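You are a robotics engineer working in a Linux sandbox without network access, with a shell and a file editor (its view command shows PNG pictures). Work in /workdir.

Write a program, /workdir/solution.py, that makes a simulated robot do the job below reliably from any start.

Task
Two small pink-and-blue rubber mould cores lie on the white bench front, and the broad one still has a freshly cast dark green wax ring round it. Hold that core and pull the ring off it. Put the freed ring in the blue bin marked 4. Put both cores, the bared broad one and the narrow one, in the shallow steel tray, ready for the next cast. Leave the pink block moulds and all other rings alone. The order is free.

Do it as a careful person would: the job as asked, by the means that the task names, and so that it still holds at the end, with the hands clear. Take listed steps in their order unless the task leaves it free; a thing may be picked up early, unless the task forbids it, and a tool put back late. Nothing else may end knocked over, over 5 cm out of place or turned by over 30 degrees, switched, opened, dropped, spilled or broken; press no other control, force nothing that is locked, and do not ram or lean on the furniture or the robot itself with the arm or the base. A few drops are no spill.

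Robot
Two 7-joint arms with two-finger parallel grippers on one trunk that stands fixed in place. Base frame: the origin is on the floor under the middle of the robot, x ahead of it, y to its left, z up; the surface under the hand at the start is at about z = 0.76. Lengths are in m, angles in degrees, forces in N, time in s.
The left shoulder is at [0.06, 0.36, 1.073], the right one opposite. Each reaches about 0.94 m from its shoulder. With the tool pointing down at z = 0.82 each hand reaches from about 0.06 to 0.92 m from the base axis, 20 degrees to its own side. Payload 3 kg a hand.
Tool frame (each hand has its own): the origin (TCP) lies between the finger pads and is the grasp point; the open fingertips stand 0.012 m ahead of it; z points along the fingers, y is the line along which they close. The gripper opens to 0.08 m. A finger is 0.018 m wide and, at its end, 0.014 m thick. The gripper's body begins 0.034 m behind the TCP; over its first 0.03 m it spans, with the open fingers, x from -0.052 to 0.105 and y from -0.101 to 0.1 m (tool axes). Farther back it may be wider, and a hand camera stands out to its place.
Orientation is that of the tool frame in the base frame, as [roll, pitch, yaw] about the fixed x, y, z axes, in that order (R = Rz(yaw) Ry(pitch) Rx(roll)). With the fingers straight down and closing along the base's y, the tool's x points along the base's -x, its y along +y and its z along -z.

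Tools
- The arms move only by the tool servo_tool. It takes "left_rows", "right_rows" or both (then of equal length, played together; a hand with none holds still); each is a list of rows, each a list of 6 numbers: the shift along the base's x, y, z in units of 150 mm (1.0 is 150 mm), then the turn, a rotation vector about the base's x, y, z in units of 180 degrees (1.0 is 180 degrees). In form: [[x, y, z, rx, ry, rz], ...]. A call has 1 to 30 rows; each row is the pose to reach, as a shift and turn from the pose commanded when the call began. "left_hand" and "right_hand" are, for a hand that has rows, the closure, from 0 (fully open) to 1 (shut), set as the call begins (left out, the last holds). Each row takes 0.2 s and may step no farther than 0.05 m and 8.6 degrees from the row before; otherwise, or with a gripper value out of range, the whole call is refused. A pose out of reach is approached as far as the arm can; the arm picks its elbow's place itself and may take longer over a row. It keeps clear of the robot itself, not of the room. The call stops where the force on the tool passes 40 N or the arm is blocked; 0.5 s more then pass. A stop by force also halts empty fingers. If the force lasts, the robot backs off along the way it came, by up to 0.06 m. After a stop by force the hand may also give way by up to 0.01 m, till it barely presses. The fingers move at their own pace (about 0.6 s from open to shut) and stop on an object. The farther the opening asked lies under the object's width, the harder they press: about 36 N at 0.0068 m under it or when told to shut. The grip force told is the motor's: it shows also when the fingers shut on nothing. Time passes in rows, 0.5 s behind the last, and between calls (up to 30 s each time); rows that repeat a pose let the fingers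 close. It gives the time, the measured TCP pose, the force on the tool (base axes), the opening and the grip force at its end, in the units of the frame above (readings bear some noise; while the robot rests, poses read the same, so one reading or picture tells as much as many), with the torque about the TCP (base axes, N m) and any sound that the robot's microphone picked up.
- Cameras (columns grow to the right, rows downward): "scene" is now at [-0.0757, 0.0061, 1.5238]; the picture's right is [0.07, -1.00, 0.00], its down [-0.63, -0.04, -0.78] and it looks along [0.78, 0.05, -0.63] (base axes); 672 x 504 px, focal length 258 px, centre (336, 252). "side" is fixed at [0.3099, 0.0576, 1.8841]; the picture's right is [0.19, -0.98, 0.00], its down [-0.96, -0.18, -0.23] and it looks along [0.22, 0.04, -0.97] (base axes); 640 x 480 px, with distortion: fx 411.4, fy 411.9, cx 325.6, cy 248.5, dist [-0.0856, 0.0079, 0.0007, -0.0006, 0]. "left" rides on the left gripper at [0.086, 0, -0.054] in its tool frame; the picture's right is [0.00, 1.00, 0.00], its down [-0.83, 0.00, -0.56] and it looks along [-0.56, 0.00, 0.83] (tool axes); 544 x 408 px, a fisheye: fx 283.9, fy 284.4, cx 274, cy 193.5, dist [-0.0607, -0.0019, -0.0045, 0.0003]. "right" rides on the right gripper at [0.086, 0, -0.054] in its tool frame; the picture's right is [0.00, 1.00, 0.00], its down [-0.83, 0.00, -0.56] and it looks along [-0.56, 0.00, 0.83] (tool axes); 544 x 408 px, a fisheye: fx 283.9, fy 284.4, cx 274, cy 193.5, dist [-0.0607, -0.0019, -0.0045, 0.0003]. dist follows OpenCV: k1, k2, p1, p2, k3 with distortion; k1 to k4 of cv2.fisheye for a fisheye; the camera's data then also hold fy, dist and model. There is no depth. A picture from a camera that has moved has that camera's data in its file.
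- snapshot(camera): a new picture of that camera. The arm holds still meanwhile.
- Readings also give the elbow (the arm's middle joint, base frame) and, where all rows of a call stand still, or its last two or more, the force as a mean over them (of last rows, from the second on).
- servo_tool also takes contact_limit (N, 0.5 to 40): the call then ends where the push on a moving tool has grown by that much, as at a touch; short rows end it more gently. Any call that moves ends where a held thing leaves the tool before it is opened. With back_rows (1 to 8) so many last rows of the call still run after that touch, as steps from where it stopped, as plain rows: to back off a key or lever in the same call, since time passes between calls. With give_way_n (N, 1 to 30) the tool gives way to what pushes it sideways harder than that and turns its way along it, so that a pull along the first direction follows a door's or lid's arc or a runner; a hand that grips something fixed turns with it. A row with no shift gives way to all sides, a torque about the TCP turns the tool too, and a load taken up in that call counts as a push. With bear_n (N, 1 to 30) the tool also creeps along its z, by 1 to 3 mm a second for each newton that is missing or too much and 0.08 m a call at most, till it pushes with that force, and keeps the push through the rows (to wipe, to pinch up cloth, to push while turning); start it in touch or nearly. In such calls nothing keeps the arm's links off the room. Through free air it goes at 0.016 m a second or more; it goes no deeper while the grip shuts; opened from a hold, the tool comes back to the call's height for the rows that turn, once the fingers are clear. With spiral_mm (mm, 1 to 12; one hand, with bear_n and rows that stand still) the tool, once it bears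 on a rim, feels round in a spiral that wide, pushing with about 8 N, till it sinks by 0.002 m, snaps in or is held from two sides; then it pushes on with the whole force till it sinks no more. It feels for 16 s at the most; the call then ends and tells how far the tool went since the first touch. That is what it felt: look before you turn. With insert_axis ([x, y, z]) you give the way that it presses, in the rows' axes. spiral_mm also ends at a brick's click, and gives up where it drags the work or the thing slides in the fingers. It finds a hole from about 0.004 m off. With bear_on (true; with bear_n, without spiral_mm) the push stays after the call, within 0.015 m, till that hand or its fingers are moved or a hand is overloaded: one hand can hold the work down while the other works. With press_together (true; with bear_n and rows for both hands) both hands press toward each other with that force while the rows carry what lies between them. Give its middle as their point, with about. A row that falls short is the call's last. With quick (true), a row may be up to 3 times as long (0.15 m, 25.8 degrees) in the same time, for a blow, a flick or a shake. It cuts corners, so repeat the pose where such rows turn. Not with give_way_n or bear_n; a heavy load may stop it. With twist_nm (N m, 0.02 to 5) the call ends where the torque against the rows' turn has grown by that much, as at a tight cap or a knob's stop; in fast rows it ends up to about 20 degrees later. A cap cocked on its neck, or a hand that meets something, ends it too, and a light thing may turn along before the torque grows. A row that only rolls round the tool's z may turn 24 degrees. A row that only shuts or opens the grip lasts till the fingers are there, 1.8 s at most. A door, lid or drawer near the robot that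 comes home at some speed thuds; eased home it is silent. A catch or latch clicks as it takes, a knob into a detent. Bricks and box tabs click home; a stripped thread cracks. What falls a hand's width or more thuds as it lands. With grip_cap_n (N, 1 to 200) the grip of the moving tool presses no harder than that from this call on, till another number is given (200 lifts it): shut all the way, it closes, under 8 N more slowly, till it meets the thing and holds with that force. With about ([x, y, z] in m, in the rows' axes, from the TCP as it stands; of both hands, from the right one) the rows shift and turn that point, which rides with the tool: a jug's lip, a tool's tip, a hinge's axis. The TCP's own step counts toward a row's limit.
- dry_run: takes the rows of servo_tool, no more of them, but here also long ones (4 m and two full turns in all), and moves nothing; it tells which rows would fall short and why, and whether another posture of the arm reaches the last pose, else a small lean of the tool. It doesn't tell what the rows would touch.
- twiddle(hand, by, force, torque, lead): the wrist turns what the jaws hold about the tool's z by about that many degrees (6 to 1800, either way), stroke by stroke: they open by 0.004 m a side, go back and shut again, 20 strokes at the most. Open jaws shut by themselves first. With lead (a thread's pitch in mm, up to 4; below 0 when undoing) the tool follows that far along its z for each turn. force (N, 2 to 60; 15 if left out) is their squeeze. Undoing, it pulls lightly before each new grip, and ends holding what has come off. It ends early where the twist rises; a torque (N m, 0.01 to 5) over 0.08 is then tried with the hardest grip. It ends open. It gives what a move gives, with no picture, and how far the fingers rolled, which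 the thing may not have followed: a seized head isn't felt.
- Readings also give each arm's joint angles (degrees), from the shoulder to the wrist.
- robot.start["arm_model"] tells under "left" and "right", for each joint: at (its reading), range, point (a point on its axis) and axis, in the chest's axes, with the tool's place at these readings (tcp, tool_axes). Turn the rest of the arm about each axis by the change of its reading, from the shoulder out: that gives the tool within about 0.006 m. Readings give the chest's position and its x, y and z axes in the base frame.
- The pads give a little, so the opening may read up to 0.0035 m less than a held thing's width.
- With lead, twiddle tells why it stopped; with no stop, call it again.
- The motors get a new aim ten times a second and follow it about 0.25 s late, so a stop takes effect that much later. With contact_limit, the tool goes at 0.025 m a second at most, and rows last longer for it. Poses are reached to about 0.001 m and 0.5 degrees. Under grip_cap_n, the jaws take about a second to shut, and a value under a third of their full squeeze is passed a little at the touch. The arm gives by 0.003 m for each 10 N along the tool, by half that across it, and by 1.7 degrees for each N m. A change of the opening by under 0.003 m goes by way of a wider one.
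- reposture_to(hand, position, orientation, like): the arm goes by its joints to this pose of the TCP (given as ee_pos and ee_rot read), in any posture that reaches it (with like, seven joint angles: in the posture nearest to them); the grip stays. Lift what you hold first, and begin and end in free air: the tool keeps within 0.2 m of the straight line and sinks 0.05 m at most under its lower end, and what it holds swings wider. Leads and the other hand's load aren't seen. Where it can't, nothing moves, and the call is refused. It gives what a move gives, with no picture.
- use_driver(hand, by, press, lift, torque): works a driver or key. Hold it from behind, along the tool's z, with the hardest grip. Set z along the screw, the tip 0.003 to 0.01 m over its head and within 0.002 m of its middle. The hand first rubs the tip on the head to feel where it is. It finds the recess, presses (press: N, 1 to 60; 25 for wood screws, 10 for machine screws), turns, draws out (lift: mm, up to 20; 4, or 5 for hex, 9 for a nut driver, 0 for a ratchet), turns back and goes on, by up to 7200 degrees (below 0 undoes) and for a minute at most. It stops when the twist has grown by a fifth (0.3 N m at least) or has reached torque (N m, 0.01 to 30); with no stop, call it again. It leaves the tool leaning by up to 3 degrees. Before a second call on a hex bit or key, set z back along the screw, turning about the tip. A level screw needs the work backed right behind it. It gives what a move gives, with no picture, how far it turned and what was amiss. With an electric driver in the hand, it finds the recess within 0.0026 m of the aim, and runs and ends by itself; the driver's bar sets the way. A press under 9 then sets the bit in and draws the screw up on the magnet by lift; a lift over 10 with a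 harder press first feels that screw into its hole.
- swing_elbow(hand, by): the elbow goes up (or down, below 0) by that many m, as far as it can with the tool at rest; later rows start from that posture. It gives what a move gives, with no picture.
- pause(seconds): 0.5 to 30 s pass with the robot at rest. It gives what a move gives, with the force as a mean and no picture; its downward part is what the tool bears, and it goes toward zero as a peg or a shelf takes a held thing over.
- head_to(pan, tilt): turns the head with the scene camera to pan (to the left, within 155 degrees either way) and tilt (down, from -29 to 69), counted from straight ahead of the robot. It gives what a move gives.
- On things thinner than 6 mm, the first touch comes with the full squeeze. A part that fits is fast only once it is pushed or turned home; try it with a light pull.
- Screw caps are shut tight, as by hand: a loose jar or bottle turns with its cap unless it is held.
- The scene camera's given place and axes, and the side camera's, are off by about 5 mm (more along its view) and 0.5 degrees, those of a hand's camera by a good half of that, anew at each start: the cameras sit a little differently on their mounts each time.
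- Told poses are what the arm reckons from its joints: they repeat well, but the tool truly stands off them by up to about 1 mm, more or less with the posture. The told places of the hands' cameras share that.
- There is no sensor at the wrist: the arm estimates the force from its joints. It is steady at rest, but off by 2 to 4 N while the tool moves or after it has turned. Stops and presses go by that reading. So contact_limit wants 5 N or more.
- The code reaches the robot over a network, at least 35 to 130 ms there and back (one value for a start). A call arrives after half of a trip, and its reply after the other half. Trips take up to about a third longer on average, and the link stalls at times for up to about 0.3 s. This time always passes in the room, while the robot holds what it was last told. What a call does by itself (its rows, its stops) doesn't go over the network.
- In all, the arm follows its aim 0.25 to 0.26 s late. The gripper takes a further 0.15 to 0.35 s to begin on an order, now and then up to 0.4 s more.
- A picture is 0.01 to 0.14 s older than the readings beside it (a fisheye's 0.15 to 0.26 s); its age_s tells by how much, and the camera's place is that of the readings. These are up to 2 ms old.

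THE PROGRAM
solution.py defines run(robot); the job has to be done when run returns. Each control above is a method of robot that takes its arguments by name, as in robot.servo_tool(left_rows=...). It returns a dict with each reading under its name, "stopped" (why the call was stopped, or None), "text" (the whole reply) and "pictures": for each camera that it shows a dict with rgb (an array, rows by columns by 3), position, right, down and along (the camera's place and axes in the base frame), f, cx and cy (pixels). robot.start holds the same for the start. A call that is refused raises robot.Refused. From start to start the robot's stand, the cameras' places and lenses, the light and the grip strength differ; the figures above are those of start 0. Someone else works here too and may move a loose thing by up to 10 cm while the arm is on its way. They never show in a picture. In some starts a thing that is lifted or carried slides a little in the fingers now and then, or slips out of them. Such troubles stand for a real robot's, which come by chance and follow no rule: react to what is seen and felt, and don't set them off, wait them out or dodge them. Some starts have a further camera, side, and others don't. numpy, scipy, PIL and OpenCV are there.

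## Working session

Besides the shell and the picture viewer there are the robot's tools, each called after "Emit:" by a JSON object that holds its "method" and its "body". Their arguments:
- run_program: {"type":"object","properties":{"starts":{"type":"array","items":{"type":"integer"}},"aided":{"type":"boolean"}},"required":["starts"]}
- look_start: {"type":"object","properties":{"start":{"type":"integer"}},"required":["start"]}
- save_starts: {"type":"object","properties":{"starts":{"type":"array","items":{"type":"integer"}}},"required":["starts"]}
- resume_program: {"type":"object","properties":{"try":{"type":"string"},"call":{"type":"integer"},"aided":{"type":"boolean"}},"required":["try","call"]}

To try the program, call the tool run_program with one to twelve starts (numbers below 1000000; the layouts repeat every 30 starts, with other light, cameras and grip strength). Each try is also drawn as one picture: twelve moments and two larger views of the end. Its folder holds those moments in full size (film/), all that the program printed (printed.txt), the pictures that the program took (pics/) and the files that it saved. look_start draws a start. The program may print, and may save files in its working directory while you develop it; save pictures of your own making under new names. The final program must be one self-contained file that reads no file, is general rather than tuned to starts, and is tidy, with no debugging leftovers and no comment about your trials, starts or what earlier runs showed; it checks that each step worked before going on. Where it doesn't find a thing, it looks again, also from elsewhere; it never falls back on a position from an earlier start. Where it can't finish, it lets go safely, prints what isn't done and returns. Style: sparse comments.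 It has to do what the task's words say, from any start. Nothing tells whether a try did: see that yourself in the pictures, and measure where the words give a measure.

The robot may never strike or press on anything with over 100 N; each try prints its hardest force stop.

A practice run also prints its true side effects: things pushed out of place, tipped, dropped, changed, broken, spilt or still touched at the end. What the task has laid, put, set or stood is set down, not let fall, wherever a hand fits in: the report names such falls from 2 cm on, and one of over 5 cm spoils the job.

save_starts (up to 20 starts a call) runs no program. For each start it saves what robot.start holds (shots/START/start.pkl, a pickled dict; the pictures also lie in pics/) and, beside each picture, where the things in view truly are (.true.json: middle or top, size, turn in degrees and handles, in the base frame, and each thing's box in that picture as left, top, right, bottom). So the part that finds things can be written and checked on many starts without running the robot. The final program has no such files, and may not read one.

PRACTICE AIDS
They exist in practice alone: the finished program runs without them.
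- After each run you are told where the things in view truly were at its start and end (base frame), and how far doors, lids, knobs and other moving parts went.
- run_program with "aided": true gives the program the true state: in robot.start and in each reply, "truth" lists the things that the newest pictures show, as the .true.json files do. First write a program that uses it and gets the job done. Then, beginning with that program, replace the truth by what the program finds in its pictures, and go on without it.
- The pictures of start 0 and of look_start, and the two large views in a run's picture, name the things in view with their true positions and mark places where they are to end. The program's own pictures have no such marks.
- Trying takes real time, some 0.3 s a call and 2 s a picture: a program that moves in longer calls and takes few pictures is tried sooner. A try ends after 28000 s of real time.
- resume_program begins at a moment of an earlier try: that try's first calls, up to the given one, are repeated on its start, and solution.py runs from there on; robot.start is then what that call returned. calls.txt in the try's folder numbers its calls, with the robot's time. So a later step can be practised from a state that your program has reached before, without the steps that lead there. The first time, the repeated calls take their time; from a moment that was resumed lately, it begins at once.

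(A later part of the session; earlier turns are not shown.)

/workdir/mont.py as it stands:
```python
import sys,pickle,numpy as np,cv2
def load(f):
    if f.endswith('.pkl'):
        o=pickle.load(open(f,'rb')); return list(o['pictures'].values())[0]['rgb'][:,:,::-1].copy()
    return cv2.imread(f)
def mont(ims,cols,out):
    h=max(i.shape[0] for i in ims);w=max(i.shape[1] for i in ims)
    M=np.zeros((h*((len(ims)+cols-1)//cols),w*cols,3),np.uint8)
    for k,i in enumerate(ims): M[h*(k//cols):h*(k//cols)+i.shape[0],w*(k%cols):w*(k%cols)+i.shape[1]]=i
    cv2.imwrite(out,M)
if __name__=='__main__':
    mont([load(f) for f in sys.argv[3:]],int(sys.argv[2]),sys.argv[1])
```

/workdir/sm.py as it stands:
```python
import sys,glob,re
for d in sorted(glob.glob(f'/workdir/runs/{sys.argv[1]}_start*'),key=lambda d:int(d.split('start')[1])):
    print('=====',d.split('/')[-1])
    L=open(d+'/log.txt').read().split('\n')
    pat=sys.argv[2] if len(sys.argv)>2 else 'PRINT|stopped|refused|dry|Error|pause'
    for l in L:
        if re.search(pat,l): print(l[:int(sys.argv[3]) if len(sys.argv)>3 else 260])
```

Emit:
{"method": "run_program", "body": {"starts": [15,16,17,18,19,20,21,22]}}

```text
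start 15: the program ran to its end; ended at 206 s after 139 calls; force stops 0; side effects: none; picture: runs/010_start15/film.png
truly, at the start (base frame, m): broad mould core middle [0.398, 0.008, 0.769], turned 22.0 degrees; freshly cast wax ring middle [0.402, 0.024, 0.772], turned 22.0 degrees; parts bin marked four top [0.78, -0.008, 0.864], turned -100.0 degrees; steel ring tray top [0.39, 0.22, 0.763], turned -90.0 degrees; narrow mould core middle [0.462, -0.074, 0.766], turned -79.0 degrees; start key middle [0.726, -0.303, 0.989], slid to -0.0 (shut 0.0, open 0.002); stop key middle [0.706, -0.325, 0.989], slid to -0.0 (shut 0.0, open 0.002); back key middle [0.686, -0.347, 0.989], slid to -0.0 (shut 0.0, open 0.002); fan key middle [0.667, -0.368, 0.989], slid to -0.0 (shut 0.0, open 0.002); temp plus key middle [0.721, -0.299, 0.963], slid to -0.0 (shut 0.0, open 0.002); temp minus key middle [0.702, -0.321, 0.963], slid to -0.0 (shut 0.0, open 0.002); emergency stop middle [0.605, -0.437, 1.057], slid to 0.0 (shut 0.0, open 0.007); time plus key middle [0.682, -0.343, 0.963], slid to -0.0 (shut 0.0, open 0.002); heat key middle [0.647, -0.39, 0.989], slid to -0.0 (shut 0.0, open 0.002); time minus key middle [0.662, -0.365, 0.963], slid to -0.0 (shut 0.0, open 0.002); first program key middle [0.717, -0.295, 0.936], slid to -0.0 (shut 0.0, open 0.002)
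truly, at the end (base frame, m): broad mould core middle [0.391, 0.198, 0.769], turned -179.0 degrees; freshly cast wax ring middle [0.71, -0.004, 0.868], turned -177.0 degrees; parts bin marked four top [0.78, -0.008, 0.864], turned -100.0 degrees; steel ring tray top [0.39, 0.22, 0.763], turned -90.0 degrees; narrow mould core middle [0.373, 0.243, 0.769], turned -90.0 degrees; emergency stop middle [0.605, -0.437, 1.057], slid to 0.0 (shut 0.0, open 0.007); power switch middle [0.595, -0.428, 0.964], turned to 90.0 degrees (shut 0.0, open 90.0); heat key middle [0.647, -0.39, 0.989], slid to -0.0 (shut 0.0, open 0.002); zero key middle [0.643, -0.387, 0.963], slid to -0.0 (shut 0.0, open 0.002); work card middle [0.445, 0.486, 0.76], its own corners [[0.434, 0.576, 0.76], [0.364, 0.445, 0.761], [0.457, 0.396, 0.76], [0.526, 0.527, 0.76]], 100% lying open; sample case lid middle [0.374, 0.655, 0.789], turned to -0.0 degrees (shut 0.0, open 105.0); fan key middle [0.667, -0.368, 0.989], slid to -0.0 (shut 0.0, open 0.002); time minus key middle [0.662, -0.365, 0.963], slid to -0.0 (shut 0.0, open 0.002); sample case middle [0.375, 0.655, 0.773], turned -90.0 degrees; ring mould middle [0.507, 0.575, 0.77], turned -87.0 degrees; back key middle [0.686, -0.347, 0.989], slid to -0.0 (shut 0.0, open 0.002)
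truly, parts that move: start key slides from 0 (shut) to 2 (open) mm: -0 at the start, -0 to -0 on the way, -0 at the end; stop key slides from 0 (shut) to 2 (open) mm: -0 at the start, -0 to -0 on the way, -0 at the end; back key slides from 0 (shut) to 2 (open) mm: -0 at the start, -0 to -0 on the way, -0 at the end; fan key slides from 0 (shut) to 2 (open) mm: -0 at the start, -0 to -0 on the way, -0 at the end; temp plus key slides from 0 (shut) to 2 (open) mm: -0 at the start, -0 to -0 on the way, -0 at the end; temp minus key slides from 0 (shut) to 2 (open) mm: -0 at the start, -0 to -0 on the way, -0 at the end; emergency stop slides from 0 (shut) to 7 (open) mm: 0 at the start, 0 to 0 on the way, 0 at the end; time plus key slides from 0 (shut) to 2 (open) mm: -0 at the start, -0 to -0 on the way, -0 at the end
Done.

start 16: the program ran to its end; ended at 199 s after 139 calls; force stops 0; side effects: none; picture: runs/010_start16/film.png
truly, at the start (base frame, m): broad mould core middle [0.448, -0.092, 0.769], turned 22.0 degrees; freshly cast wax ring middle [0.452, -0.076, 0.772], turned 22.0 degrees; parts bin marked four top [0.83, -0.108, 0.864], turned -100.0 degrees; steel ring tray top [0.44, 0.12, 0.763], turned -90.0 degrees; narrow mould core middle [0.512, -0.174, 0.766], turned -79.0 degrees; emergency stop middle [0.655, -0.537, 1.057], slid to 0.0 (shut 0.0, open 0.007); heat key middle [0.697, -0.49, 0.989], slid to -0.0 (shut 0.0, open 0.002); fan key middle [0.717, -0.468, 0.989], slid to -0.0 (shut 0.0, open 0.002); back key middle [0.736, -0.447, 0.989], slid to -0.0 (shut 0.0, open 0.002); stop key middle [0.756, -0.425, 0.989], slid to -0.0 (shut 0.0, open 0.002); zero key middle [0.693, -0.487, 0.963], slid to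 -0.0 (shut 0.0, open 0.002); power switch middle [0.645, -0.528, 0.964], turned to 90.0 degrees (shut 0.0, open 90.0); time minus key middle [0.712, -0.465, 0.963], slid to -0.0 (shut 0.0, open 0.002); start key middle [0.776, -0.403, 0.989], slid to -0.0 (shut 0.0, open 0.002); time plus key middle [0.732, -0.443, 0.963], slid to -0.0 (shut 0.0, open 0.002); temp minus key middle [0.752, -0.421, 0.963], slid to -0.0 (shut 0.0, open 0.002)
truly, at the end (base frame, m): broad mould core middle [0.44, 0.098, 0.769], turned 180.0 degrees; freshly cast wax ring middle [0.75, -0.081, 0.868], turned 154.0 degrees; parts bin marked four top [0.831, -0.108, 0.864], turned -100.0 degrees; steel ring tray top [0.44, 0.12, 0.763], turned -90.0 degrees; narrow mould core middle [0.422, 0.142, 0.769], turned -90.0 degrees; emergency stop middle [0.655, -0.537, 1.057], slid to 0.0 (shut 0.0, open 0.007); sample case lid middle [0.424, 0.555, 0.789], turned to -0.0 degrees (shut 0.0, open 105.0); power switch middle [0.645, -0.528, 0.964], turned to 90.0 degrees (shut 0.0, open 90.0); sample case middle [0.425, 0.555, 0.773], turned -90.0 degrees; heat key middle [0.697, -0.49, 0.989], slid to -0.0 (shut 0.0, open 0.002); zero key middle [0.693, -0.487, 0.963], slid to -0.0 (shut 0.0, open 0.002); work card middle [0.495, 0.386, 0.76], its own corners [[0.484, 0.476, 0.76], [0.414, 0.345, 0.761], [0.507, 0.296, 0.76], [0.576, 0.427, 0.76]], 100% lying open; wax ring middle [0.569, 0.476, 0.776], turned -87.0 degrees; talc pouch middle [0.474, -0.296, 0.778]; ring mould middle [0.557, 0.475, 0.77], turned -87.0 degrees; mould top middle [0.545, 0.533, 0.769], turned -79.0 degrees
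truly, parts that move: emergency stop slides from 0 (shut) to 7 (open) mm: 0 at the start, 0 to 0 on the way, 0 at the end; heat key slides from 0 (shut) to 2 (open) mm: -0 at the start, -0 to -0 on the way, -0 at the end; fan key slides from 0 (shut) to 2 (open) mm: -0 at the start, -0 to -0 on the way, -0 at the end; back key slides from 0 (shut) to 2 (open) mm: -0 at the start, -0 to -0 on the way, -0 at the end; stop key slides from 0 (shut) to 2 (open) mm: -0 at the start, -0 to -0 on the way, -0 at the end; zero key slides from 0 (shut) to 2 (open) mm: -0 at the start, -0 to -0 on the way, -0 at the end; power switch turns from 0 (shut) to 90 (open) degrees: 90 at the start, 90 to 90 on the way, 90 at the end; time minus key slides from 0 (shut) to 2 (open) mm: -0 at the start, -0 to -0 on the way, -0 at the end
Done.

start 17: the program ran to its end; ended at 194 s after 139 calls; force stops 0; side effects: none; picture: runs/010_start17/film.png
truly, at the start (base frame, m): broad mould core middle [0.498, -0.042, 0.769], turned 22.0 degrees; freshly cast wax ring middle [0.502, -0.026, 0.772], turned 22.0 degrees; parts bin marked four top [0.88, -0.058, 0.864], turned -100.0 degrees; steel ring tray top [0.49, 0.17, 0.763], turned -90.0 degrees; narrow mould core middle [0.562, -0.124, 0.766], turned -79.0 degrees; emergency stop middle [0.705, -0.487, 1.057], slid to 0.0 (shut 0.0, open 0.007); heat key middle [0.747, -0.44, 0.989], slid to -0.0 (shut 0.0, open 0.002); fan key middle [0.767, -0.418, 0.989], slid to -0.0 (shut 0.0, open 0.002); back key middle [0.786, -0.397, 0.989], slid to -0.0 (shut 0.0, open 0.002); power switch middle [0.695, -0.478, 0.964], turned to 90.0 degrees (shut 0.0, open 90.0); zero key middle [0.743, -0.437, 0.963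], slid to -0.0 (shut 0.0, open 0.002); stop key middle [0.806, -0.375, 0.989], slid to -0.0 (shut 0.0, open 0.002); time minus key middle [0.762, -0.415, 0.963], slid to -0.0 (shut 0.0, open 0.002); time plus key middle [0.782, -0.393, 0.963], slid to -0.0 (shut 0.0, open 0.002); start key middle [0.826, -0.353, 0.989], slid to -0.0 (shut 0.0, open 0.002); temp minus key middle [0.802, -0.371, 0.963], slid to -0.0 (shut 0.0, open 0.002)
truly, at the end (base frame, m): broad mould core middle [0.49, 0.145, 0.769], turned 177.0 degrees; freshly cast wax ring middle [0.809, -0.058, 0.868], turned -175.0 degrees; parts bin marked four top [0.88, -0.058, 0.864], turned -100.0 degrees; steel ring tray top [0.49, 0.17, 0.763], turned -90.0 degrees; narrow mould core middle [0.481, 0.196, 0.769], turned -90.0 degrees; sample case lid middle [0.474, 0.605, 0.789], turned to -0.0 degrees (shut 0.0, open 105.0); emergency stop middle [0.705, -0.487, 1.057], slid to 0.0 (shut 0.0, open 0.007); sample case middle [0.475, 0.605, 0.773], turned -90.0 degrees; power switch middle [0.695, -0.478, 0.964], turned to 90.0 degrees (shut 0.0, open 90.0); work card middle [0.545, 0.436, 0.76], its own corners [[0.534, 0.526, 0.76], [0.464, 0.395, 0.761], [0.557, 0.346, 0.76], [0.626, 0.477, 0.76]], 100% lying open; wax ring middle [0.619, 0.526, 0.776], turned -87.0 degrees; ring mould middle [0.607, 0.525, 0.77], turned -87.0 degrees; heat key middle [0.747, -0.44, 0.989], slid to -0.0 (shut 0.0, open 0.002); zero key middle [0.743, -0.437, 0.963], slid to -0.0 (shut 0.0, open 0.002); mould top middle [0.595, 0.583, 0.769], turned -79.0 degrees; talc pouch middle [0.524, -0.246, 0.778]
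truly, parts that move: emergency stop slides from 0 (shut) to 7 (open) mm: 0 at the start, 0 to 0 on the way, 0 at the end; heat key slides from 0 (shut) to 2 (open) mm: -0 at the start, -0 to -0 on the way, -0 at the end; fan key slides from 0 (shut) to 2 (open) mm: -0 at the start, -0 to -0 on the way, -0 at the end; back key slides from 0 (shut) to 2 (open) mm: -0 at the start, -0 to -0 on the way, -0 at the end; power switch turns from 0 (shut) to 90 (open) degrees: 90 at the start, 90 to 90 on the way, 90 at the end; zero key slides from 0 (shut) to 2 (open) mm: -0 at the start, -0 to -0 on the way, -0 at the end; stop key slides from 0 (shut) to 2 (open) mm: -0 at the start, -0 to -0 on the way, -0 at the end; time minus key slides from 0 (shut) to 2 (open) mm: -0 at the start, -0 to -0 on the way, -0 at the end
Done.

start 18: the program ran to its end; ended at 197 s after 139 calls; force stops 0; side effects: none; picture: runs/010_start18/film.png
truly, at the start (base frame, m): broad mould core middle [0.448, 0.008, 0.769], turned 22.0 degrees; freshly cast wax ring middle [0.452, 0.024, 0.772], turned 22.0 degrees; parts bin marked four top [0.83, -0.008, 0.864], turned -100.0 degrees; steel ring tray top [0.44, 0.22, 0.763], turned -90.0 degrees; narrow mould core middle [0.512, -0.074, 0.766], turned -79.0 degrees; stop key middle [0.756, -0.325, 0.989], slid to -0.0 (shut 0.0, open 0.002); start key middle [0.776, -0.303, 0.989], slid to -0.0 (shut 0.0, open 0.002); back key middle [0.736, -0.347, 0.989], slid to -0.0 (shut 0.0, open 0.002); emergency stop middle [0.655, -0.437, 1.057], slid to 0.0 (shut 0.0, open 0.007); fan key middle [0.717, -0.368, 0.989], slid to -0.0 (shut 0.0, open 0.002); heat key middle [0.697, -0.39, 0.989], slid to -0.0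 (shut 0.0, open 0.002); temp minus key middle [0.752, -0.321, 0.963], slid to -0.0 (shut 0.0, open 0.002); temp plus key middle [0.771, -0.299, 0.963], slid to -0.0 (shut 0.0, open 0.002); time plus key middle [0.732, -0.343, 0.963], slid to -0.0 (shut 0.0, open 0.002); time minus key middle [0.712, -0.365, 0.963], slid to -0.0 (shut 0.0, open 0.002); zero key middle [0.693, -0.387, 0.963], slid to -0.0 (shut 0.0, open 0.002)
truly, at the end (base frame, m): broad mould core middle [0.439, 0.192, 0.769], turned 178.0 degrees; freshly cast wax ring middle [0.756, 0.017, 0.868], turned 155.0 degrees; parts bin marked four top [0.831, -0.008, 0.864], turned -100.0 degrees; steel ring tray top [0.44, 0.22, 0.763], turned -90.0 degrees; narrow mould core middle [0.434, 0.243, 0.769], turned -90.0 degrees; emergency stop middle [0.655, -0.437, 1.057], slid to 0.0 (shut 0.0, open 0.007); power switch middle [0.645, -0.428, 0.964], turned to 90.0 degrees (shut 0.0, open 90.0); sample case lid middle [0.424, 0.655, 0.789], turned to -0.0 degrees (shut 0.0, open 105.0); work card middle [0.495, 0.486, 0.76], its own corners [[0.484, 0.576, 0.76], [0.414, 0.445, 0.761], [0.507, 0.396, 0.76], [0.576, 0.527, 0.76]], 100% lying open; sample case middle [0.425, 0.655, 0.773], turned -90.0 degrees; heat key middle [0.697, -0.39, 0.989], slid to -0.0 (shut 0.0, open 0.002); zero key middle [0.693, -0.387, 0.963], slid to -0.0 (shut 0.0, open 0.002); wax ring middle [0.569, 0.576, 0.776], turned -87.0 degrees; ring mould middle [0.557, 0.575, 0.77], turned -87.0 degrees; fan key middle [0.717, -0.368, 0.989], slid to -0.0 (shut 0.0, open 0.002); time minus key middle [0.712, -0.365, 0.963], slid to -0.0 (shut 0.0, open 0.002)
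truly, parts that move: stop key slides from 0 (shut) to 2 (open) mm: -0 at the start, -0 to -0 on the way, -0 at the end; start key slides from 0 (shut) to 2 (open) mm: -0 at the start, -0 to -0 on the way, -0 at the end; back key slides from 0 (shut) to 2 (open) mm: -0 at the start, -0 to -0 on the way, -0 at the end; emergency stop slides from 0 (shut) to 7 (open) mm: 0 at the start, 0 to 0 on the way, 0 at the end; fan key slides from 0 (shut) to 2 (open) mm: -0 at the start, -0 to -0 on the way, -0 at the end; heat key slides from 0 (shut) to 2 (open) mm: -0 at the start, -0 to -0 on the way, -0 at the end; temp minus key slides from 0 (shut) to 2 (open) mm: -0 at the start, -0 to -0 on the way, -0 at the end; temp plus key slides from 0 (shut) to 2 (open) mm: -0 at the start, -0 to -0 on the way, -0 at the end
Done.

start 19: the program ran to its end; ended at 197 s after 139 calls; force stops 0; side effects: none; picture: runs/010_start19/film.png
truly, at the start (base frame, m): broad mould core middle [0.448, -0.042, 0.769], turned 22.0 degrees; freshly cast wax ring middle [0.452, -0.026, 0.772], turned 22.0 degrees; parts bin marked four top [0.83, -0.059, 0.864], turned -100.0 degrees; steel ring tray top [0.44, 0.17, 0.763], turned -90.0 degrees; narrow mould core middle [0.512, -0.124, 0.766], turned -79.0 degrees; stop key middle [0.756, -0.375, 0.989], slid to -0.0 (shut 0.0, open 0.002); emergency stop middle [0.655, -0.487, 1.057], slid to 0.0 (shut 0.0, open 0.007); start key middle [0.776, -0.353, 0.989], slid to -0.0 (shut 0.0, open 0.002); back key middle [0.736, -0.397, 0.989], slid to -0.0 (shut 0.0, open 0.002); fan key middle [0.716, -0.419, 0.989], slid to -0.0 (shut 0.0, open 0.002); heat key middle [0.697, -0.441, 0.989], slid to -0.0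 (shut 0.0, open 0.002); temp minus key middle [0.752, -0.371, 0.963], slid to -0.0 (shut 0.0, open 0.002); temp plus key middle [0.771, -0.349, 0.963], slid to -0.0 (shut 0.0, open 0.002); time plus key middle [0.732, -0.393, 0.963], slid to -0.0 (shut 0.0, open 0.002); time minus key middle [0.712, -0.415, 0.963], slid to -0.0 (shut 0.0, open 0.002); zero key middle [0.692, -0.437, 0.963], slid to -0.0 (shut 0.0, open 0.002)
truly, at the end (base frame, m): broad mould core middle [0.438, 0.147, 0.769], turned 176.0 degrees; freshly cast wax ring middle [0.756, -0.048, 0.868], turned -170.0 degrees; parts bin marked four top [0.83, -0.059, 0.864], turned -100.0 degrees; steel ring tray top [0.441, 0.175, 0.763], turned -90.0 degrees; narrow mould core middle [0.434, 0.197, 0.769], turned -91.0 degrees; emergency stop middle [0.655, -0.487, 1.057], slid to 0.0 (shut 0.0, open 0.007); power switch middle [0.645, -0.478, 0.964], turned to 90.0 degrees (shut 0.0, open 90.0); sample case lid middle [0.424, 0.605, 0.789], turned to -0.0 degrees (shut 0.0, open 105.0); sample case middle [0.425, 0.605, 0.773], turned -90.0 degrees; work card middle [0.495, 0.436, 0.76], its own corners [[0.484, 0.526, 0.76], [0.414, 0.395, 0.761], [0.507, 0.346, 0.76], [0.577, 0.476, 0.76]], 100% lying open; heat key middle [0.697, -0.441, 0.989], slid to -0.0 (shut 0.0, open 0.002); zero key middle [0.692, -0.437, 0.963], slid to -0.0 (shut 0.0, open 0.002); wax ring middle [0.569, 0.525, 0.776], turned -87.0 degrees; ring mould middle [0.558, 0.525, 0.77], turned -87.0 degrees; fan key middle [0.716, -0.419, 0.989], slid to -0.0 (shut 0.0, open 0.002); mould top middle [0.545, 0.583, 0.769], turned -79.0 degrees
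truly, parts that move: stop key slides from 0 (shut) to 2 (open) mm: -0 at the start, -0 to -0 on the way, -0 at the end; emergency stop slides from 0 (shut) to 7 (open) mm: 0 at the start, 0 to 0 on the way, 0 at the end; start key slides from 0 (shut) to 2 (open) mm: -0 at the start, -0 to -0 on the way, -0 at the end; back key slides from 0 (shut) to 2 (open) mm: -0 at the start, -0 to -0 on the way, -0 at the end; fan key slides from 0 (shut) to 2 (open) mm: -0 at the start, -0 to -0 on the way, -0 at the end; heat key slides from 0 (shut) to 2 (open) mm: -0 at the start, -0 to -0 on the way, -0 at the end; temp minus key slides from 0 (shut) to 2 (open) mm: -0 at the start, -0 to -0 on the way, -0 at the end; temp plus key slides from 0 (shut) to 2 (open) mm: -0 at the start, -0 to -0 on the way, -0 at the end
Done.

start 20: the program ran to its end; ended at 197 s after 139 calls; force stops 0; side effects: none; picture: runs/010_start20/film.png
truly, at the start (base frame, m): broad mould core middle [0.498, -0.042, 0.769], turned 22.0 degrees; freshly cast wax ring middle [0.502, -0.026, 0.772], turned 22.0 degrees; parts bin marked four top [0.88, -0.059, 0.864], turned -100.0 degrees; steel ring tray top [0.49, 0.17, 0.763], turned -90.0 degrees; narrow mould core middle [0.562, -0.124, 0.766], turned -79.0 degrees; emergency stop middle [0.705, -0.487, 1.057], slid to 0.0 (shut 0.0, open 0.007); heat key middle [0.747, -0.441, 0.989], slid to -0.0 (shut 0.0, open 0.002); fan key middle [0.766, -0.419, 0.989], slid to -0.0 (shut 0.0, open 0.002); back key middle [0.786, -0.397, 0.989], slid to -0.0 (shut 0.0, open 0.002); power switch middle [0.695, -0.478, 0.964], turned to 90.0 degrees (shut 0.0, open 90.0)
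truly, at the end (base frame, m): broad mould core middle [0.491, 0.146, 0.769], turned 178.0 degrees; freshly cast wax ring middle [0.81, -0.054, 0.868], turned -174.0 degrees; parts bin marked four top [0.88, -0.059, 0.864], turned -100.0 degrees; steel ring tray top [0.49, 0.169, 0.763], turned -90.0 degrees; narrow mould core middle [0.485, 0.193, 0.769], turned -90.0 degrees; sample case lid middle [0.474, 0.605, 0.789], turned to -0.0 degrees (shut 0.0, open 105.0); emergency stop middle [0.705, -0.487, 1.057], slid to 0.0 (shut 0.0, open 0.007); sample case middle [0.475, 0.605, 0.773], turned -90.0 degrees; power switch middle [0.695, -0.478, 0.964], turned to 90.0 degrees (shut 0.0, open 90.0); work card middle [0.545, 0.436, 0.76], its own corners [[0.534, 0.526, 0.76], [0.464, 0.395, 0.761], [0.557, 0.346, 0.76], [0.627, 0.476, 0.76]], 100% lying open; wax ring middle [0.619, 0.525, 0.776], turned -87.0 degrees; ring mould middle [0.608, 0.525, 0.77], turned -87.0 degrees; heat key middle [0.747, -0.441, 0.989], slid to -0.0 (shut 0.0, open 0.002); zero key middle [0.742, -0.437, 0.963], slid to -0.0 (shut 0.0, open 0.002); mould top middle [0.595, 0.583, 0.769], turned -79.0 degrees; talc pouch middle [0.524, -0.246, 0.778]
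truly, parts that move: emergency stop slides from 0 (shut) to 7 (open) mm: 0 at the start, 0 to 0 on the way, 0 at the end; heat key slides from 0 (shut) to 2 (open) mm: -0 at the start, -0 to -0 on the way, -0 at the end; fan key slides from 0 (shut) to 2 (open) mm: -0 at the start, -0 to -0 on the way, -0 at the end; back key slides from 0 (shut) to 2 (open) mm: -0 at the start, -0 to -0 on the way, -0 at the end; power switch turns from 0 (shut) to 90 (open) degrees: 90 at the start, 90 to 90 on the way, 90 at the end; zero key slides from 0 (shut) to 2 (open) mm: -0 at the start, -0 to -0 on the way, -0 at the end; shallow bench drawer slides from 0 (shut) to 155 (open) mm: 0 at the start, 0 to 0 on the way, 0 at the end; sample case lid turns from 0 (shut) to 105 (open) degrees: -0 at the start, -0 to -0 on the way, -0 at the end
Done.

start 21: the program ran to its end; ended at 190 s after 139 calls; force stops 0; side effects: none; picture: runs/010_start21/film.png
truly, at the start (base frame, m): broad mould core middle [0.448, 0.008, 0.769], turned 22.0 degrees; freshly cast wax ring middle [0.452, 0.024, 0.772], turned 22.0 degrees; parts bin marked four top [0.83, -0.008, 0.864], turned -100.0 degrees; steel ring tray top [0.44, 0.22, 0.763], turned -90.0 degrees; narrow mould core middle [0.512, -0.074, 0.766], turned -79.0 degrees; emergency stop middle [0.655, -0.437, 1.057], slid to 0.0 (shut 0.0, open 0.007); fan key middle [0.717, -0.368, 0.989], slid to -0.0 (shut 0.0, open 0.002); back key middle [0.736, -0.347, 0.989], slid to -0.0 (shut 0.0, open 0.002); heat key middle [0.697, -0.39, 0.989], slid to -0.0 (shut 0.0, open 0.002); stop key middle [0.756, -0.325, 0.989], slid to -0.0 (shut 0.0, open 0.002); start key middle [0.776, -0.303, 0.989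], slid to -0.0 (shut 0.0, open 0.002); time minus key middle [0.712, -0.365, 0.963], slid to -0.0 (shut 0.0, open 0.002); time plus key middle [0.732, -0.343, 0.963], slid to -0.0 (shut 0.0, open 0.002); zero key middle [0.693, -0.387, 0.963], slid to -0.0 (shut 0.0, open 0.002); temp minus key middle [0.752, -0.321, 0.963], slid to -0.0 (shut 0.0, open 0.002); temp plus key middle [0.771, -0.299, 0.963], slid to -0.0 (shut 0.0, open 0.002)
truly, at the end (base frame, m): broad mould core middle [0.437, 0.192, 0.769], turned 178.0 degrees; freshly cast wax ring middle [0.756, -0.006, 0.868], turned -169.0 degrees; parts bin marked four top [0.831, -0.008, 0.864], turned -100.0 degrees; steel ring tray top [0.44, 0.22, 0.763], turned -90.0 degrees; narrow mould core middle [0.43, 0.242, 0.769], turned -90.0 degrees; emergency stop middle [0.655, -0.437, 1.057], slid to 0.0 (shut 0.0, open 0.007); power switch middle [0.645, -0.428, 0.964], turned to 90.0 degrees (shut 0.0, open 90.0); sample case lid middle [0.424, 0.655, 0.789], turned to -0.0 degrees (shut 0.0, open 105.0); work card middle [0.495, 0.486, 0.76], its own corners [[0.484, 0.576, 0.76], [0.414, 0.445, 0.761], [0.507, 0.396, 0.76], [0.576, 0.527, 0.76]], 100% lying open; sample case middle [0.425, 0.655, 0.773], turned -90.0 degrees; heat key middle [0.697, -0.39, 0.989], slid to -0.0 (shut 0.0, open 0.002); zero key middle [0.693, -0.387, 0.963], slid to -0.0 (shut 0.0, open 0.002); ring mould middle [0.557, 0.575, 0.77], turned -87.0 degrees; fan key middle [0.717, -0.368, 0.989], slid to -0.0 (shut 0.0, open 0.002); time minus key middle [0.712, -0.365, 0.963], slid to -0.0 (shut 0.0, open 0.002); mould top middle [0.545, 0.633, 0.769], turned -79.0 degrees
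truly, parts that move: emergency stop slides from 0 (shut) to 7 (open) mm: 0 at the start, 0 to 0 on the way, 0 at the end; fan key slides from 0 (shut) to 2 (open) mm: -0 at the start, -0 to -0 on the way, -0 at the end; back key slides from 0 (shut) to 2 (open) mm: -0 at the start, -0 to -0 on the way, -0 at the end; heat key slides from 0 (shut) to 2 (open) mm: -0 at the start, -0 to -0 on the way, -0 at the end; stop key slides from 0 (shut) to 2 (open) mm: -0 at the start, -0 to -0 on the way, -0 at the end; start key slides from 0 (shut) to 2 (open) mm: -0 at the start, -0 to -0 on the way, -0 at the end; time minus key slides from 0 (shut) to 2 (open) mm: -0 at the start, -0 to -0 on the way, -0 at the end; time plus key slides from 0 (shut) to 2 (open) mm: -0 at the start, -0 to -0 on the way, -0 at the end
Done.

start 22: the program ran to its end; ended at 201 s after 139 calls; force stops 0; side effects: none; picture: runs/010_start22/film.png
truly, at the start (base frame, m): broad mould core middle [0.448, -0.042, 0.769], turned 22.0 degrees; freshly cast wax ring middle [0.452, -0.026, 0.772], turned 22.0 degrees; parts bin marked four top [0.83, -0.059, 0.864], turned -100.0 degrees; steel ring tray top [0.44, 0.17, 0.763], turned -90.0 degrees; narrow mould core middle [0.512, -0.124, 0.766], turned -79.0 degrees; emergency stop middle [0.655, -0.487, 1.057], slid to 0.0 (shut 0.0, open 0.007); heat key middle [0.697, -0.441, 0.989], slid to -0.0 (shut 0.0, open 0.002); fan key middle [0.716, -0.419, 0.989], slid to -0.0 (shut 0.0, open 0.002); back key middle [0.736, -0.397, 0.989], slid to -0.0 (shut 0.0, open 0.002); stop key middle [0.756, -0.375, 0.989], slid to -0.0 (shut 0.0, open 0.002); start key middle [0.776, -0.353, 0.989], slid to -0.0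 (shut 0.0, open 0.002); zero key middle [0.692, -0.437, 0.963], slid to -0.0 (shut 0.0, open 0.002); time minus key middle [0.712, -0.415, 0.963], slid to -0.0 (shut 0.0, open 0.002); time plus key middle [0.732, -0.393, 0.963], slid to -0.0 (shut 0.0, open 0.002); power switch middle [0.645, -0.478, 0.964], turned to 90.0 degrees (shut 0.0, open 90.0); temp minus key middle [0.752, -0.371, 0.963], slid to -0.0 (shut 0.0, open 0.002)
truly, at the end (base frame, m): broad mould core middle [0.44, 0.145, 0.769], turned 179.0 degrees; freshly cast wax ring middle [0.757, -0.044, 0.868], turned 175.0 degrees; parts bin marked four top [0.83, -0.059, 0.864], turned -100.0 degrees; steel ring tray top [0.44, 0.17, 0.763], turned -90.0 degrees; narrow mould core middle [0.432, 0.193, 0.769], turned -90.0 degrees; emergency stop middle [0.655, -0.487, 1.057], slid to 0.0 (shut 0.0, open 0.007); power switch middle [0.645, -0.478, 0.964], turned to 90.0 degrees (shut 0.0, open 90.0); sample case lid middle [0.424, 0.605, 0.789], turned to -0.0 degrees (shut 0.0, open 105.0); sample case middle [0.425, 0.605, 0.773], turned -90.0 degrees; work card middle [0.495, 0.436, 0.76], its own corners [[0.484, 0.526, 0.76], [0.414, 0.395, 0.761], [0.507, 0.346, 0.76], [0.577, 0.476, 0.76]], 100% lying open; heat key middle [0.697, -0.441, 0.989], slid to -0.0 (shut 0.0, open 0.002); zero key middle [0.692, -0.437, 0.963], slid to -0.0 (shut 0.0, open 0.002); wax ring middle [0.569, 0.525, 0.776], turned -87.0 degrees; ring mould middle [0.558, 0.525, 0.77], turned -87.0 degrees; fan key middle [0.716, -0.419, 0.989], slid to -0.0 (shut 0.0, open 0.002); mould top middle [0.545, 0.583, 0.769], turned -79.0 degrees
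truly, parts that move: emergency stop slides from 0 (shut) to 7 (open) mm: 0 at the start, 0 to 0 on the way, 0 at the end; heat key slides from 0 (shut) to 2 (open) mm: -0 at the start, -0 to -0 on the way, -0 at the end; fan key slides from 0 (shut) to 2 (open) mm: -0 at the start, -0 to -0 on the way, -0 at the end; back key slides from 0 (shut) to 2 (open) mm: -0 at the start, -0 to -0 on the way, -0 at the end; stop key slides from 0 (shut) to 2 (open) mm: -0 at the start, -0 to -0 on the way, -0 at the end; start key slides from 0 (shut) to 2 (open) mm: -0 at the start, -0 to -0 on the way, -0 at the end; zero key slides from 0 (shut) to 2 (open) mm: -0 at the start, -0 to -0 on the way, -0 at the end; time minus key slides from 0 (shut) to 2 (open) mm: -0 at the start, -0 to -0 on the way, -0 at the end
Done.
```

```bash
cd /workdir && python3 sm.py 010 'held|new wax|TOUCH|servo l [12] |PRINT' 250 | sed -e 's/^held \(left\|right\) \([a-z]*\) m=.*| in hand/\1/' -e 's/ q \[[^]]*\]//' -e 's/bot=.*//' | cut -c1-140 | awk 'NR<=125'
```

```text
===== 010_start15
right cast m=0.84 [-0.0101  0.0001  0.0039] ypr=[-179.   15. -180.] 
right cast m=0.85 [-0.0088 -0.0007  0.0035] ypr=[180.  15. 179.] 
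right cast m=0.89 [-0.009  -0.0009  0.0036] ypr=[179.  16. 179.] 
right cast m=0.90 [-0.0087 -0.001   0.0034] ypr=[179.  15. 179.] 
  #66 servo l 2 t 88.7 [0.4262, -0.0052, 0.9412] [173, 67, 81] F [1.1, -0.1, -2.1] w 0.0302 0.017 
  #67 servo l 1 t 89.9 [0.4264, -0.0052, 0.9413] [173, 67, 81] F [2.3, -0.7, -3.0] w 0.0043 0.017 
left ring m=0.97 [ 0.0202 -0.0008  0.0383] ypr=[ 90.   1. -60.] 
left ring m=0.89 [ 0.0203 -0.0002  0.0397] ypr=[ 89.   1. -60.] 
  #82 servo l 1 t 119.5 [0.7016, -0.0193, 0.9178] [-152, 38, -153] F [1.2, -1.8, -0.9] w 0.0132 0.017 
new wax 72 680 618 [-0.0684 -0.0171  0.008 ]
right broad m=0.89 [-0.0106 -0.0001  0.004 ] ypr=[ 179.   17. -179.] 
  #98 servo r 11 t 148.9 [0.3799, 0.1975, 0.7753] [-180, 0, 180] F [0.4, -1.0, 0.0] w 0.0799 0.017 stopped in row 11 (right hand): TOUCH
right narrow m=0.98 [-0.0045  0.0002  0.0075] ypr=[ 180.    1. -179.] 
right narrow m=0.98 [-0.0055 -0.0002  0.0078] ypr=[180.   1. 180.] 
  #133 servo r 10 t 193.4 [0.369, 0.2429, 0.7762] [180, 0, 180] F [-1.1, -1.3, -0.3] w 0.0799 0.014 stopped in row 8 (right hand): TOUCH
PRINT Done.
===== 010_start16
right cast m=0.84 [-0.0111 -0.0003  0.0045] ypr=[-180.   15.  179.] 
right cast m=0.84 [-0.0099 -0.0002  0.0033] ypr=[180.  14. 178.] 
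right cast m=0.89 [-0.0098 -0.0006  0.003 ] ypr=[179.  14. 178.] 
right cast m=0.91 [-0.0098 -0.0003  0.0029] ypr=[180.  13. 178.] 
  #66 servo l 2 t 85.2 [0.4775, -0.104, 0.942] [177, 68, 86] F [0.2, 2.7, -0.6] w 0.0296 0.0174 
  #67 servo l 1 t 86.6 [0.4775, -0.104, 0.942] [177, 68, 86] F [-0.4, 2.4, -0.8] w 0.0046 0.0174 
left ring m=0.93 [0.0226 0.0003 0.0356] ypr=[ 90.  -1. -58.] 
left ring m=0.93 [0.0211 0.0003 0.0342] ypr=[ 91.  -1. -58.] 
  #82 servo l 1 t 115.9 [0.7574, -0.077, 0.915] [152, 38, 134] F [-1.5, 0.8, 0.3] w 0.0134 0.0174 
new wax 39 682 863 [-0.0678  0.0279  0.008 ]
right broad m=0.91 [-0.011  -0.0006  0.004 ] ypr=[-180.   14.  178.] 
  #98 servo r 11 t 143.4 [0.4293, 0.0983, 0.7752] [180, 0, 180] F [0.1, 0.3, 0.6] w 0.0796 0.0174 stopped in row 10 (right hand): TOUCH
right narrow m=0.98 [-0.0053 -0.0002  0.0063] ypr=[-180.   -0.  180.] 
right narrow m=0.98 [-0.0064 -0.0003  0.0068] ypr=[180.  -0. 179.] 
  #133 servo r 10 t 187.7 [0.4173, 0.1418, 0.7752] [180, 0, 180] F [0.5, 0.5, -0.1] w 0.0796 0.0141 stopped in row 10 (right hand): TOUCH
PRINT Done.
===== 010_start17
right cast m=0.84 [-0.0108 -0.0004  0.004 ] ypr=[-180.   13.  176.] 
right cast m=0.85 [-0.0091 -0.0011  0.0022] ypr=[-179.   13.  174.] 
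right cast m=0.91 [-0.0092 -0.0013  0.0021] ypr=[-178.   13.  175.] 
right cast m=0.93 [-0.0094 -0.0012  0.0022] ypr=[-178.   13.  175.] 
  #66 servo l 2 t 83.9 [0.5201, -0.054, 0.9394] [-176, 72, 92] F [2.0, -2.0, 2.0] w 0.0298 0.0174 
  #67 servo l 1 t 85.0 [0.5207, -0.054, 0.9388] [-176, 72, 92] F [2.0, -0.3, 0.3] w 0.0043 0.0174 
left ring m=0.97 [ 0.023  -0.0002  0.0353] ypr=[ 90.   0. -56.] 
left ring m=0.94 [ 0.0223 -0.0009  0.0355] ypr=[ 90.  -1. -57.] 
  #82 servo l 1 t 113.0 [0.8007, -0.0695, 0.9168] [-152, 38, -154] F [-0.7, 0.6, -1.3] w 0.0133 0.0174 
new wax 52 637 549 [-0.0634 -0.0258  0.008 ]
right broad m=0.92 [-0.0106 -0.0012  0.0038] ypr=[-178.   12.  175.] 
  #98 servo r 10 t 139.7 [0.4787, 0.1453, 0.7753] [-180, 0, 180] F [0.1, 1.3, -0.7] w 0.08 0.0174 stopped in row 10 (right hand): TOUCH
right narrow m=0.97 [-0.0044 -0.0005  0.0069] ypr=[-180.    0.  179.] 
right narrow m=0.97 [-0.0052 -0.001   0.007 ] ypr=[-180.   -1.  179.] 
  #133 servo r 10 t 182.6 [0.4767, 0.1955, 0.7755] [-180, 0, 180] F [0.7, 0.5, 0.3] w 0.08 0.0139 stopped in row 8 (right hand): TOUCH
PRINT Done.
===== 010_start18
right cast m=0.82 [-0.01   -0.0008  0.0041] ypr=[-179.   12.  178.] 
right cast m=0.86 [-0.0111 -0.001   0.0034] ypr=[-180.   14.  176.] 
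right cast m=0.89 [-0.011  -0.0007  0.0035] ypr=[-179.   15.  176.] 
right cast m=0.91 [-0.0112 -0.0005  0.0036] ypr=[-179.   14.  177.] 
  #66 servo l 2 t 85.1 [0.4791, -0.0026, 0.9408] [180, 69, 88] F [-1.4, 2.7, 0.1] w 0.0296 0.0174 
  #67 servo l 1 t 86.3 [0.4787, -0.0027, 0.9408] [180, 69, 88] F [-1.5, 1.8, -0.6] w 0.0042 0.0174 
left ring m=0.91 [0.0224 0.0003 0.0374] ypr=[ 90.  -0. -58.] 
left ring m=0.92 [ 0.0213 -0.0007  0.0376] ypr=[ 90.  -1. -59.] 
  #82 servo l 1 t 114.2 [0.7594, 0.028, 0.9164] [155, 29, 139] F [0.4, 0.6, 0.1] w 0.0132 0.0174 
new wax 44 677 643 [-0.0697  0.0282  0.008 ]
right broad m=0.90 [-0.0121 -0.0005  0.0049] ypr=[-179.   15.  177.] 
right narrow m=0.98 [-0.0053 -0.0005  0.007 ] ypr=[180.   1. 179.] 
right narrow m=0.98 [-0.0064 -0.0006  0.0079] ypr=[180.   1. 178.] 
PRINT Done.
===== 010_start19
right cast m=0.82 [-0.0108 -0.0008  0.0044] ypr=[-179.   14.  178.] 
right cast m=0.84 [-0.0092 -0.0014  0.0027] ypr=[-179.   15.  176.] 
right cast m=0.89 [-0.0089 -0.0016  0.0025] ypr=[-179.   15.  175.] 
right cast m=0.93 [-0.0092 -0.0013  0.0025] ypr=[-179.   14.  176.] 
  #66 servo l 2 t 84.7 [0.4784, -0.0555, 0.9403] [180, 71, 87] F [3.0, -2.6, -3.1] w 0.0306 0.0174 
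  #67 servo l 1 t 85.9 [0.4782, -0.0555, 0.9403] [180, 71, 87] F [2.1, -2.4, -3.1] w 0.0045 0.0174 
left ring m=0.93 [0.0209 0.0002 0.0376] ypr=[ 90.   0. -60.] 
left ring m=0.92 [ 0.0182 -0.0013  0.0363] ypr=[ 90.  -0. -63.] 
  #82 servo l 1 t 114.0 [0.7517, -0.0722, 0.914] [-167, 44, -174] F [0.6, -0.3, 1.4] w 0.0134 0.0174 
new wax 337 913 562 [-0.0722  0.0206  0.008 ]
right broad m=0.93 [-0.0107 -0.0013  0.0033] ypr=[-179.   12.  176.] 
  #98 servo r 11 t 141.6 [0.4279, 0.144, 0.7755] [-180, 0, 180] F [-2.2, 0.2, 0.6] w 0.08 0.0174 stopped in row 9 (right hand): TOUCH
right narrow m=0.96 [-0.0052 -0.0008  0.0068] ypr=[180.   1. 178.] 
right narrow m=0.97 [-0.0057 -0.001   0.0069] ypr=[180.  -0. 178.] 
  #133 servo r 11 t 185.3 [0.4304, 0.1971, 0.7754] [-180, 0, 180] F [0.4, 0.0, 1.2] w 0.08 0.0142 stopped in row 11 (right hand): TOUCH
PRINT Done.
===== 010_start20
right cast m=0.85 [-0.01   -0.0003  0.0042] ypr=[180.  13. 178.] 
right cast m=0.87 [-0.0085 -0.0008  0.0027] ypr=[-180.   13.  176.] 
right cast m=0.91 [-0.0088 -0.0009  0.0028] ypr=[-179.   13.  175.] 
right cast m=0.93 [-0.0087 -0.0006  0.0026] ypr=[-179.   14.  175.] 
  #66 servo l 2 t 84.0 [0.5198, -0.0521, 0.9408] [178, 71, 86] F [1.6, -1.2, -1.1] w 0.0297 0.0173 
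  #67 servo l 1 t 85.2 [0.5195, -0.0522, 0.9408] [178, 72, 86] F [0.2, 0.1, -1.1] w 0.0043 0.0173 
left ring m=0.96 [ 0.0242 -0.0002  0.0352] ypr=[ 90.  -0. -57.] 
left ring m=0.90 [ 0.0225 -0.0008  0.0365] ypr=[ 91.  -1. -58.] 
  #82 servo l 1 t 113.7 [0.8022, -0.0689, 0.9157] [-152, 38, -154] F [-0.8, -2.5, 0.6] w 0.0132 0.0173 
new wax 77 732 577 [-0.063 -0.019  0.008]
right broad m=0.95 [-0.0095 -0.0007  0.0034] ypr=[-179.   14.  175.] 
  #98 servo r 11 t 141.3 [0.4795, 0.1484, 0.775] [-180, 0, 180] F [-1.4, 1.0, 0.9] w 0.0799 0.0173 stopped in row 11 (right hand): TOUCH
right narrow m=0.97 [-0.005  -0.0002  0.0071] ypr=[ 179.    2. -180.] 
right narrow m=0.98 [-0.0058 -0.0005  0.0072] ypr=[179.   0. 179.] 
PRINT Done.
===== 010_start21
right cast m=0.83 [-0.0107 -0.0007  0.0034] ypr=[-179.   15.  177.] 
right cast m=0.90 [-0.0103 -0.001   0.0029] ypr=[-178.   13.  175.] 
right cast m=0.94 [-0.0102 -0.0011  0.0028] ypr=[-178.   13.  175.] 
right cast m=0.95 [-0.0104 -0.0008  0.0026] ypr=[-178.   14.  175.] 
  #66 servo l 2 t 81.3 [0.4795, -0.0025, 0.9394] [-178, 72, 89] F [-2.7, 0.0, -2.3] w 0.0296 0.0175 
  #67 servo l 1 t 82.6 [0.4793, -0.0025, 0.9394] [-178, 72, 89] F [-3.1, 0.0, -2.1] w 0.0046 0.0175 
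left ring m=0.89 [0.0244 0.0006 0.0358] ypr=[ 90.   0. -57.] 
left ring m=0.92 [ 0.0226 -0.0007  0.0356] ypr=[ 90.  -1. -58.] 
  #82 servo l 1 t 110.8 [0.7507, -0.0194, 0.9151] [-152, 38, -153] F [-1.2, -0.7, -0.8] w 0.0136 0.0175 
new wax 51 661 589 [-0.0673 -0.0257  0.008 ]
right broad m=0.94 [-0.0113 -0.0008  0.0035] ypr=[-178.   13.  174.] 
  #98 servo r 11 t 137.1 [0.427, 0.1928, 0.7753] [180, 0, -180] F [-0.3, -0.7, 0.9] w 0.0801 0.0175 stopped in row 10 (right hand): TOUCH
right narrow m=0.97 [-0.0043 -0.0001  0.0067] ypr=[ 180.    1. -180.] 
right narrow m=0.97 [-0.0053 -0.0006  0.0074] ypr=[179.   1. 179.] 
  #133 servo r 10 t 178.6 [0.427, 0.2417, 0.7756] [-180, 0, 180] F [0.0, -0.9, -1.6] w 0.0801 0.0141 stopped in row 9 (right hand): TOUCH
PRINT Done.
===== 010_start22
right cast m=0.85 [-0.0117 -0.0001  0.005 ] ypr=[-179.   14.  180.] 
right cast m=0.86 [-0.0096 -0.0002  0.0041] ypr=[179.  16. 178.] 
right cast m=0.88 [-0.0094 -0.0009  0.004 ] ypr=[178.  16. 178.] 
right cast m=0.91 [-0.0096 -0.0008  0.004 ] ypr=[179.  15. 179.] 
  #66 servo l 2 t 86.5 [0.4758, -0.0541, 0.9415] [173, 67, 82] F [-1.6, -1.3, -2.5] w 0.0295 0.0173 
  #67 servo l 1 t 87.7 [0.4759, -0.054, 0.9416] [173, 67, 82] F [-1.3, -0.4, 0.2] w 0.0043 0.0173 
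left ring m=0.93 [ 0.0228 -0.0012  0.0375] ypr=[ 90.  -0. -58.] 
left ring m=0.88 [ 0.015  -0.0009  0.0388] ypr=[ 90.   1. -66.] 
```

```bash
cd /workdir && python3 mont.py v/a.png 3 runs/010_start19/p026.pkl runs/010_start19/p087.pkl runs/010_start16/p026.pkl runs/010_start16/p087.pkl runs/010_start17/p087.pkl runs/010_start22/p076.pkl; cat tl.py | head -40; cat geo.py | head -40
```

```text
import json,glob,pickle,sys
for s in sorted(int(x.split('/')[1]) for x in glob.glob('shots/*')):
    if s<20: continue
    T={}
    for f in glob.glob(f'shots/{s}/pics/*.true.json'):
        for t in json.load(open(f))['things']: T[t['name']]=t
    d=pickle.load(open(f'shots/{s}/start.pkl','rb'))
    o=[s,len(d['pictures'])]
    for n in ['broad mould core','narrow mould core','steel ring tray','parts bin marked four']:
        t=T.get(n)
        if t: o+=[t.get('centre',t.get('top')),t['yaw']]
    print(*o, d['pictures']['left']['f'], d['pictures']['right']['f'], d['pictures']['scene']['f'])
import numpy as np,cv2,pickle
def project(pic,P):
    P=np.asarray(P,float); d=P-pic['position']
    x,y,z=d@pic['right'],d@pic['down'],d@pic['along']
    k=pic.get('dist')
    if pic.get('model')=='fisheye':
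        r=np.hypot(x,y)+1e-12; t=np.arctan2(r,z); td=t*(1+k[0]*t**2+k[1]*t**4+k[2]*t**6+k[3]*t**8)
        u,v=x/r*td,y/r*td
    else:
        u,v=x/z,y/z
        if k is not None:
            r2=u*u+v*v;g=1+k[0]*r2+k[1]*r2**2+k[4]*r2**3
            u,v=u*g+2*k[2]*u*v+k[3]*(r2+2*u*u),v*g+k[2]*(r2+2*v*v)+2*k[3]*u*v
    return np.stack([pic['cx']+pic['f']*u,pic['cy']+pic.get('fy',pic['f'])*v],-1)
def lp(f):
    return list(pickle.load(open(f,'rb'))['pictures'].values())[0]
def facing(pic,c,half=0.035,res=0.000125,up=(0,0,1)):
    a=np.asarray(c)-pic['position'];a/=np.linalg.norm(a)
    r=np.cross(a,up);r/=np.linalg.norm(r);d=np.cross(a,r)
    g=np.arange(-half,half,res)
    P=np.asarray(c)+g[None,:,None]*r+g[:,None,None]*d
    uv=project(pic,P).astype(np.float32)
    return cv2.remap(pic['rgb'],uv[...,0],uv[...,1],cv2.INTER_CUBIC)[:,:,::-1].copy(),a
def rays(pic,uv):
    uv=np.asarray(uv,float)
    u=(uv[...,0]-pic['cx'])/pic['f'];v=(uv[...,1]-pic['cy'])/pic.get('fy',pic['f'])
    k=pic.get('dist')
    if pic.get('model')=='fisheye':
        td=np.hypot(u,v)+1e-12;t=td.copy()
        for _ in range(12): t=td/(1+k[0]*t**2+k[1]*t**4+k[2]*t**6+k[3]*t**8)
        x,y,z=u/td*np.sin(t),v/td*np.sin(t),np.cos(t)
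    else:
        x,y=u,v
        if k is not None:
            for _ in range(12):
                r2=x*x+y*y;g=1+k[0]*r2+k[1]*r2**2+k[4]*r2**3
                x,y=(u-2*k[2]*x*y-k[3]*(r2+2*x*x))/g,(v-k[2]*(r2+2*y*y)-2*k[3]*x*y)/g
        z=np.ones_like(x)
    d=x[...,None]*pic['right']+y[...,None]*pic['down']+z[...,None]*pic['along']
    return d/np.linalg.norm(d,axis=-1,keepdims=True)
```

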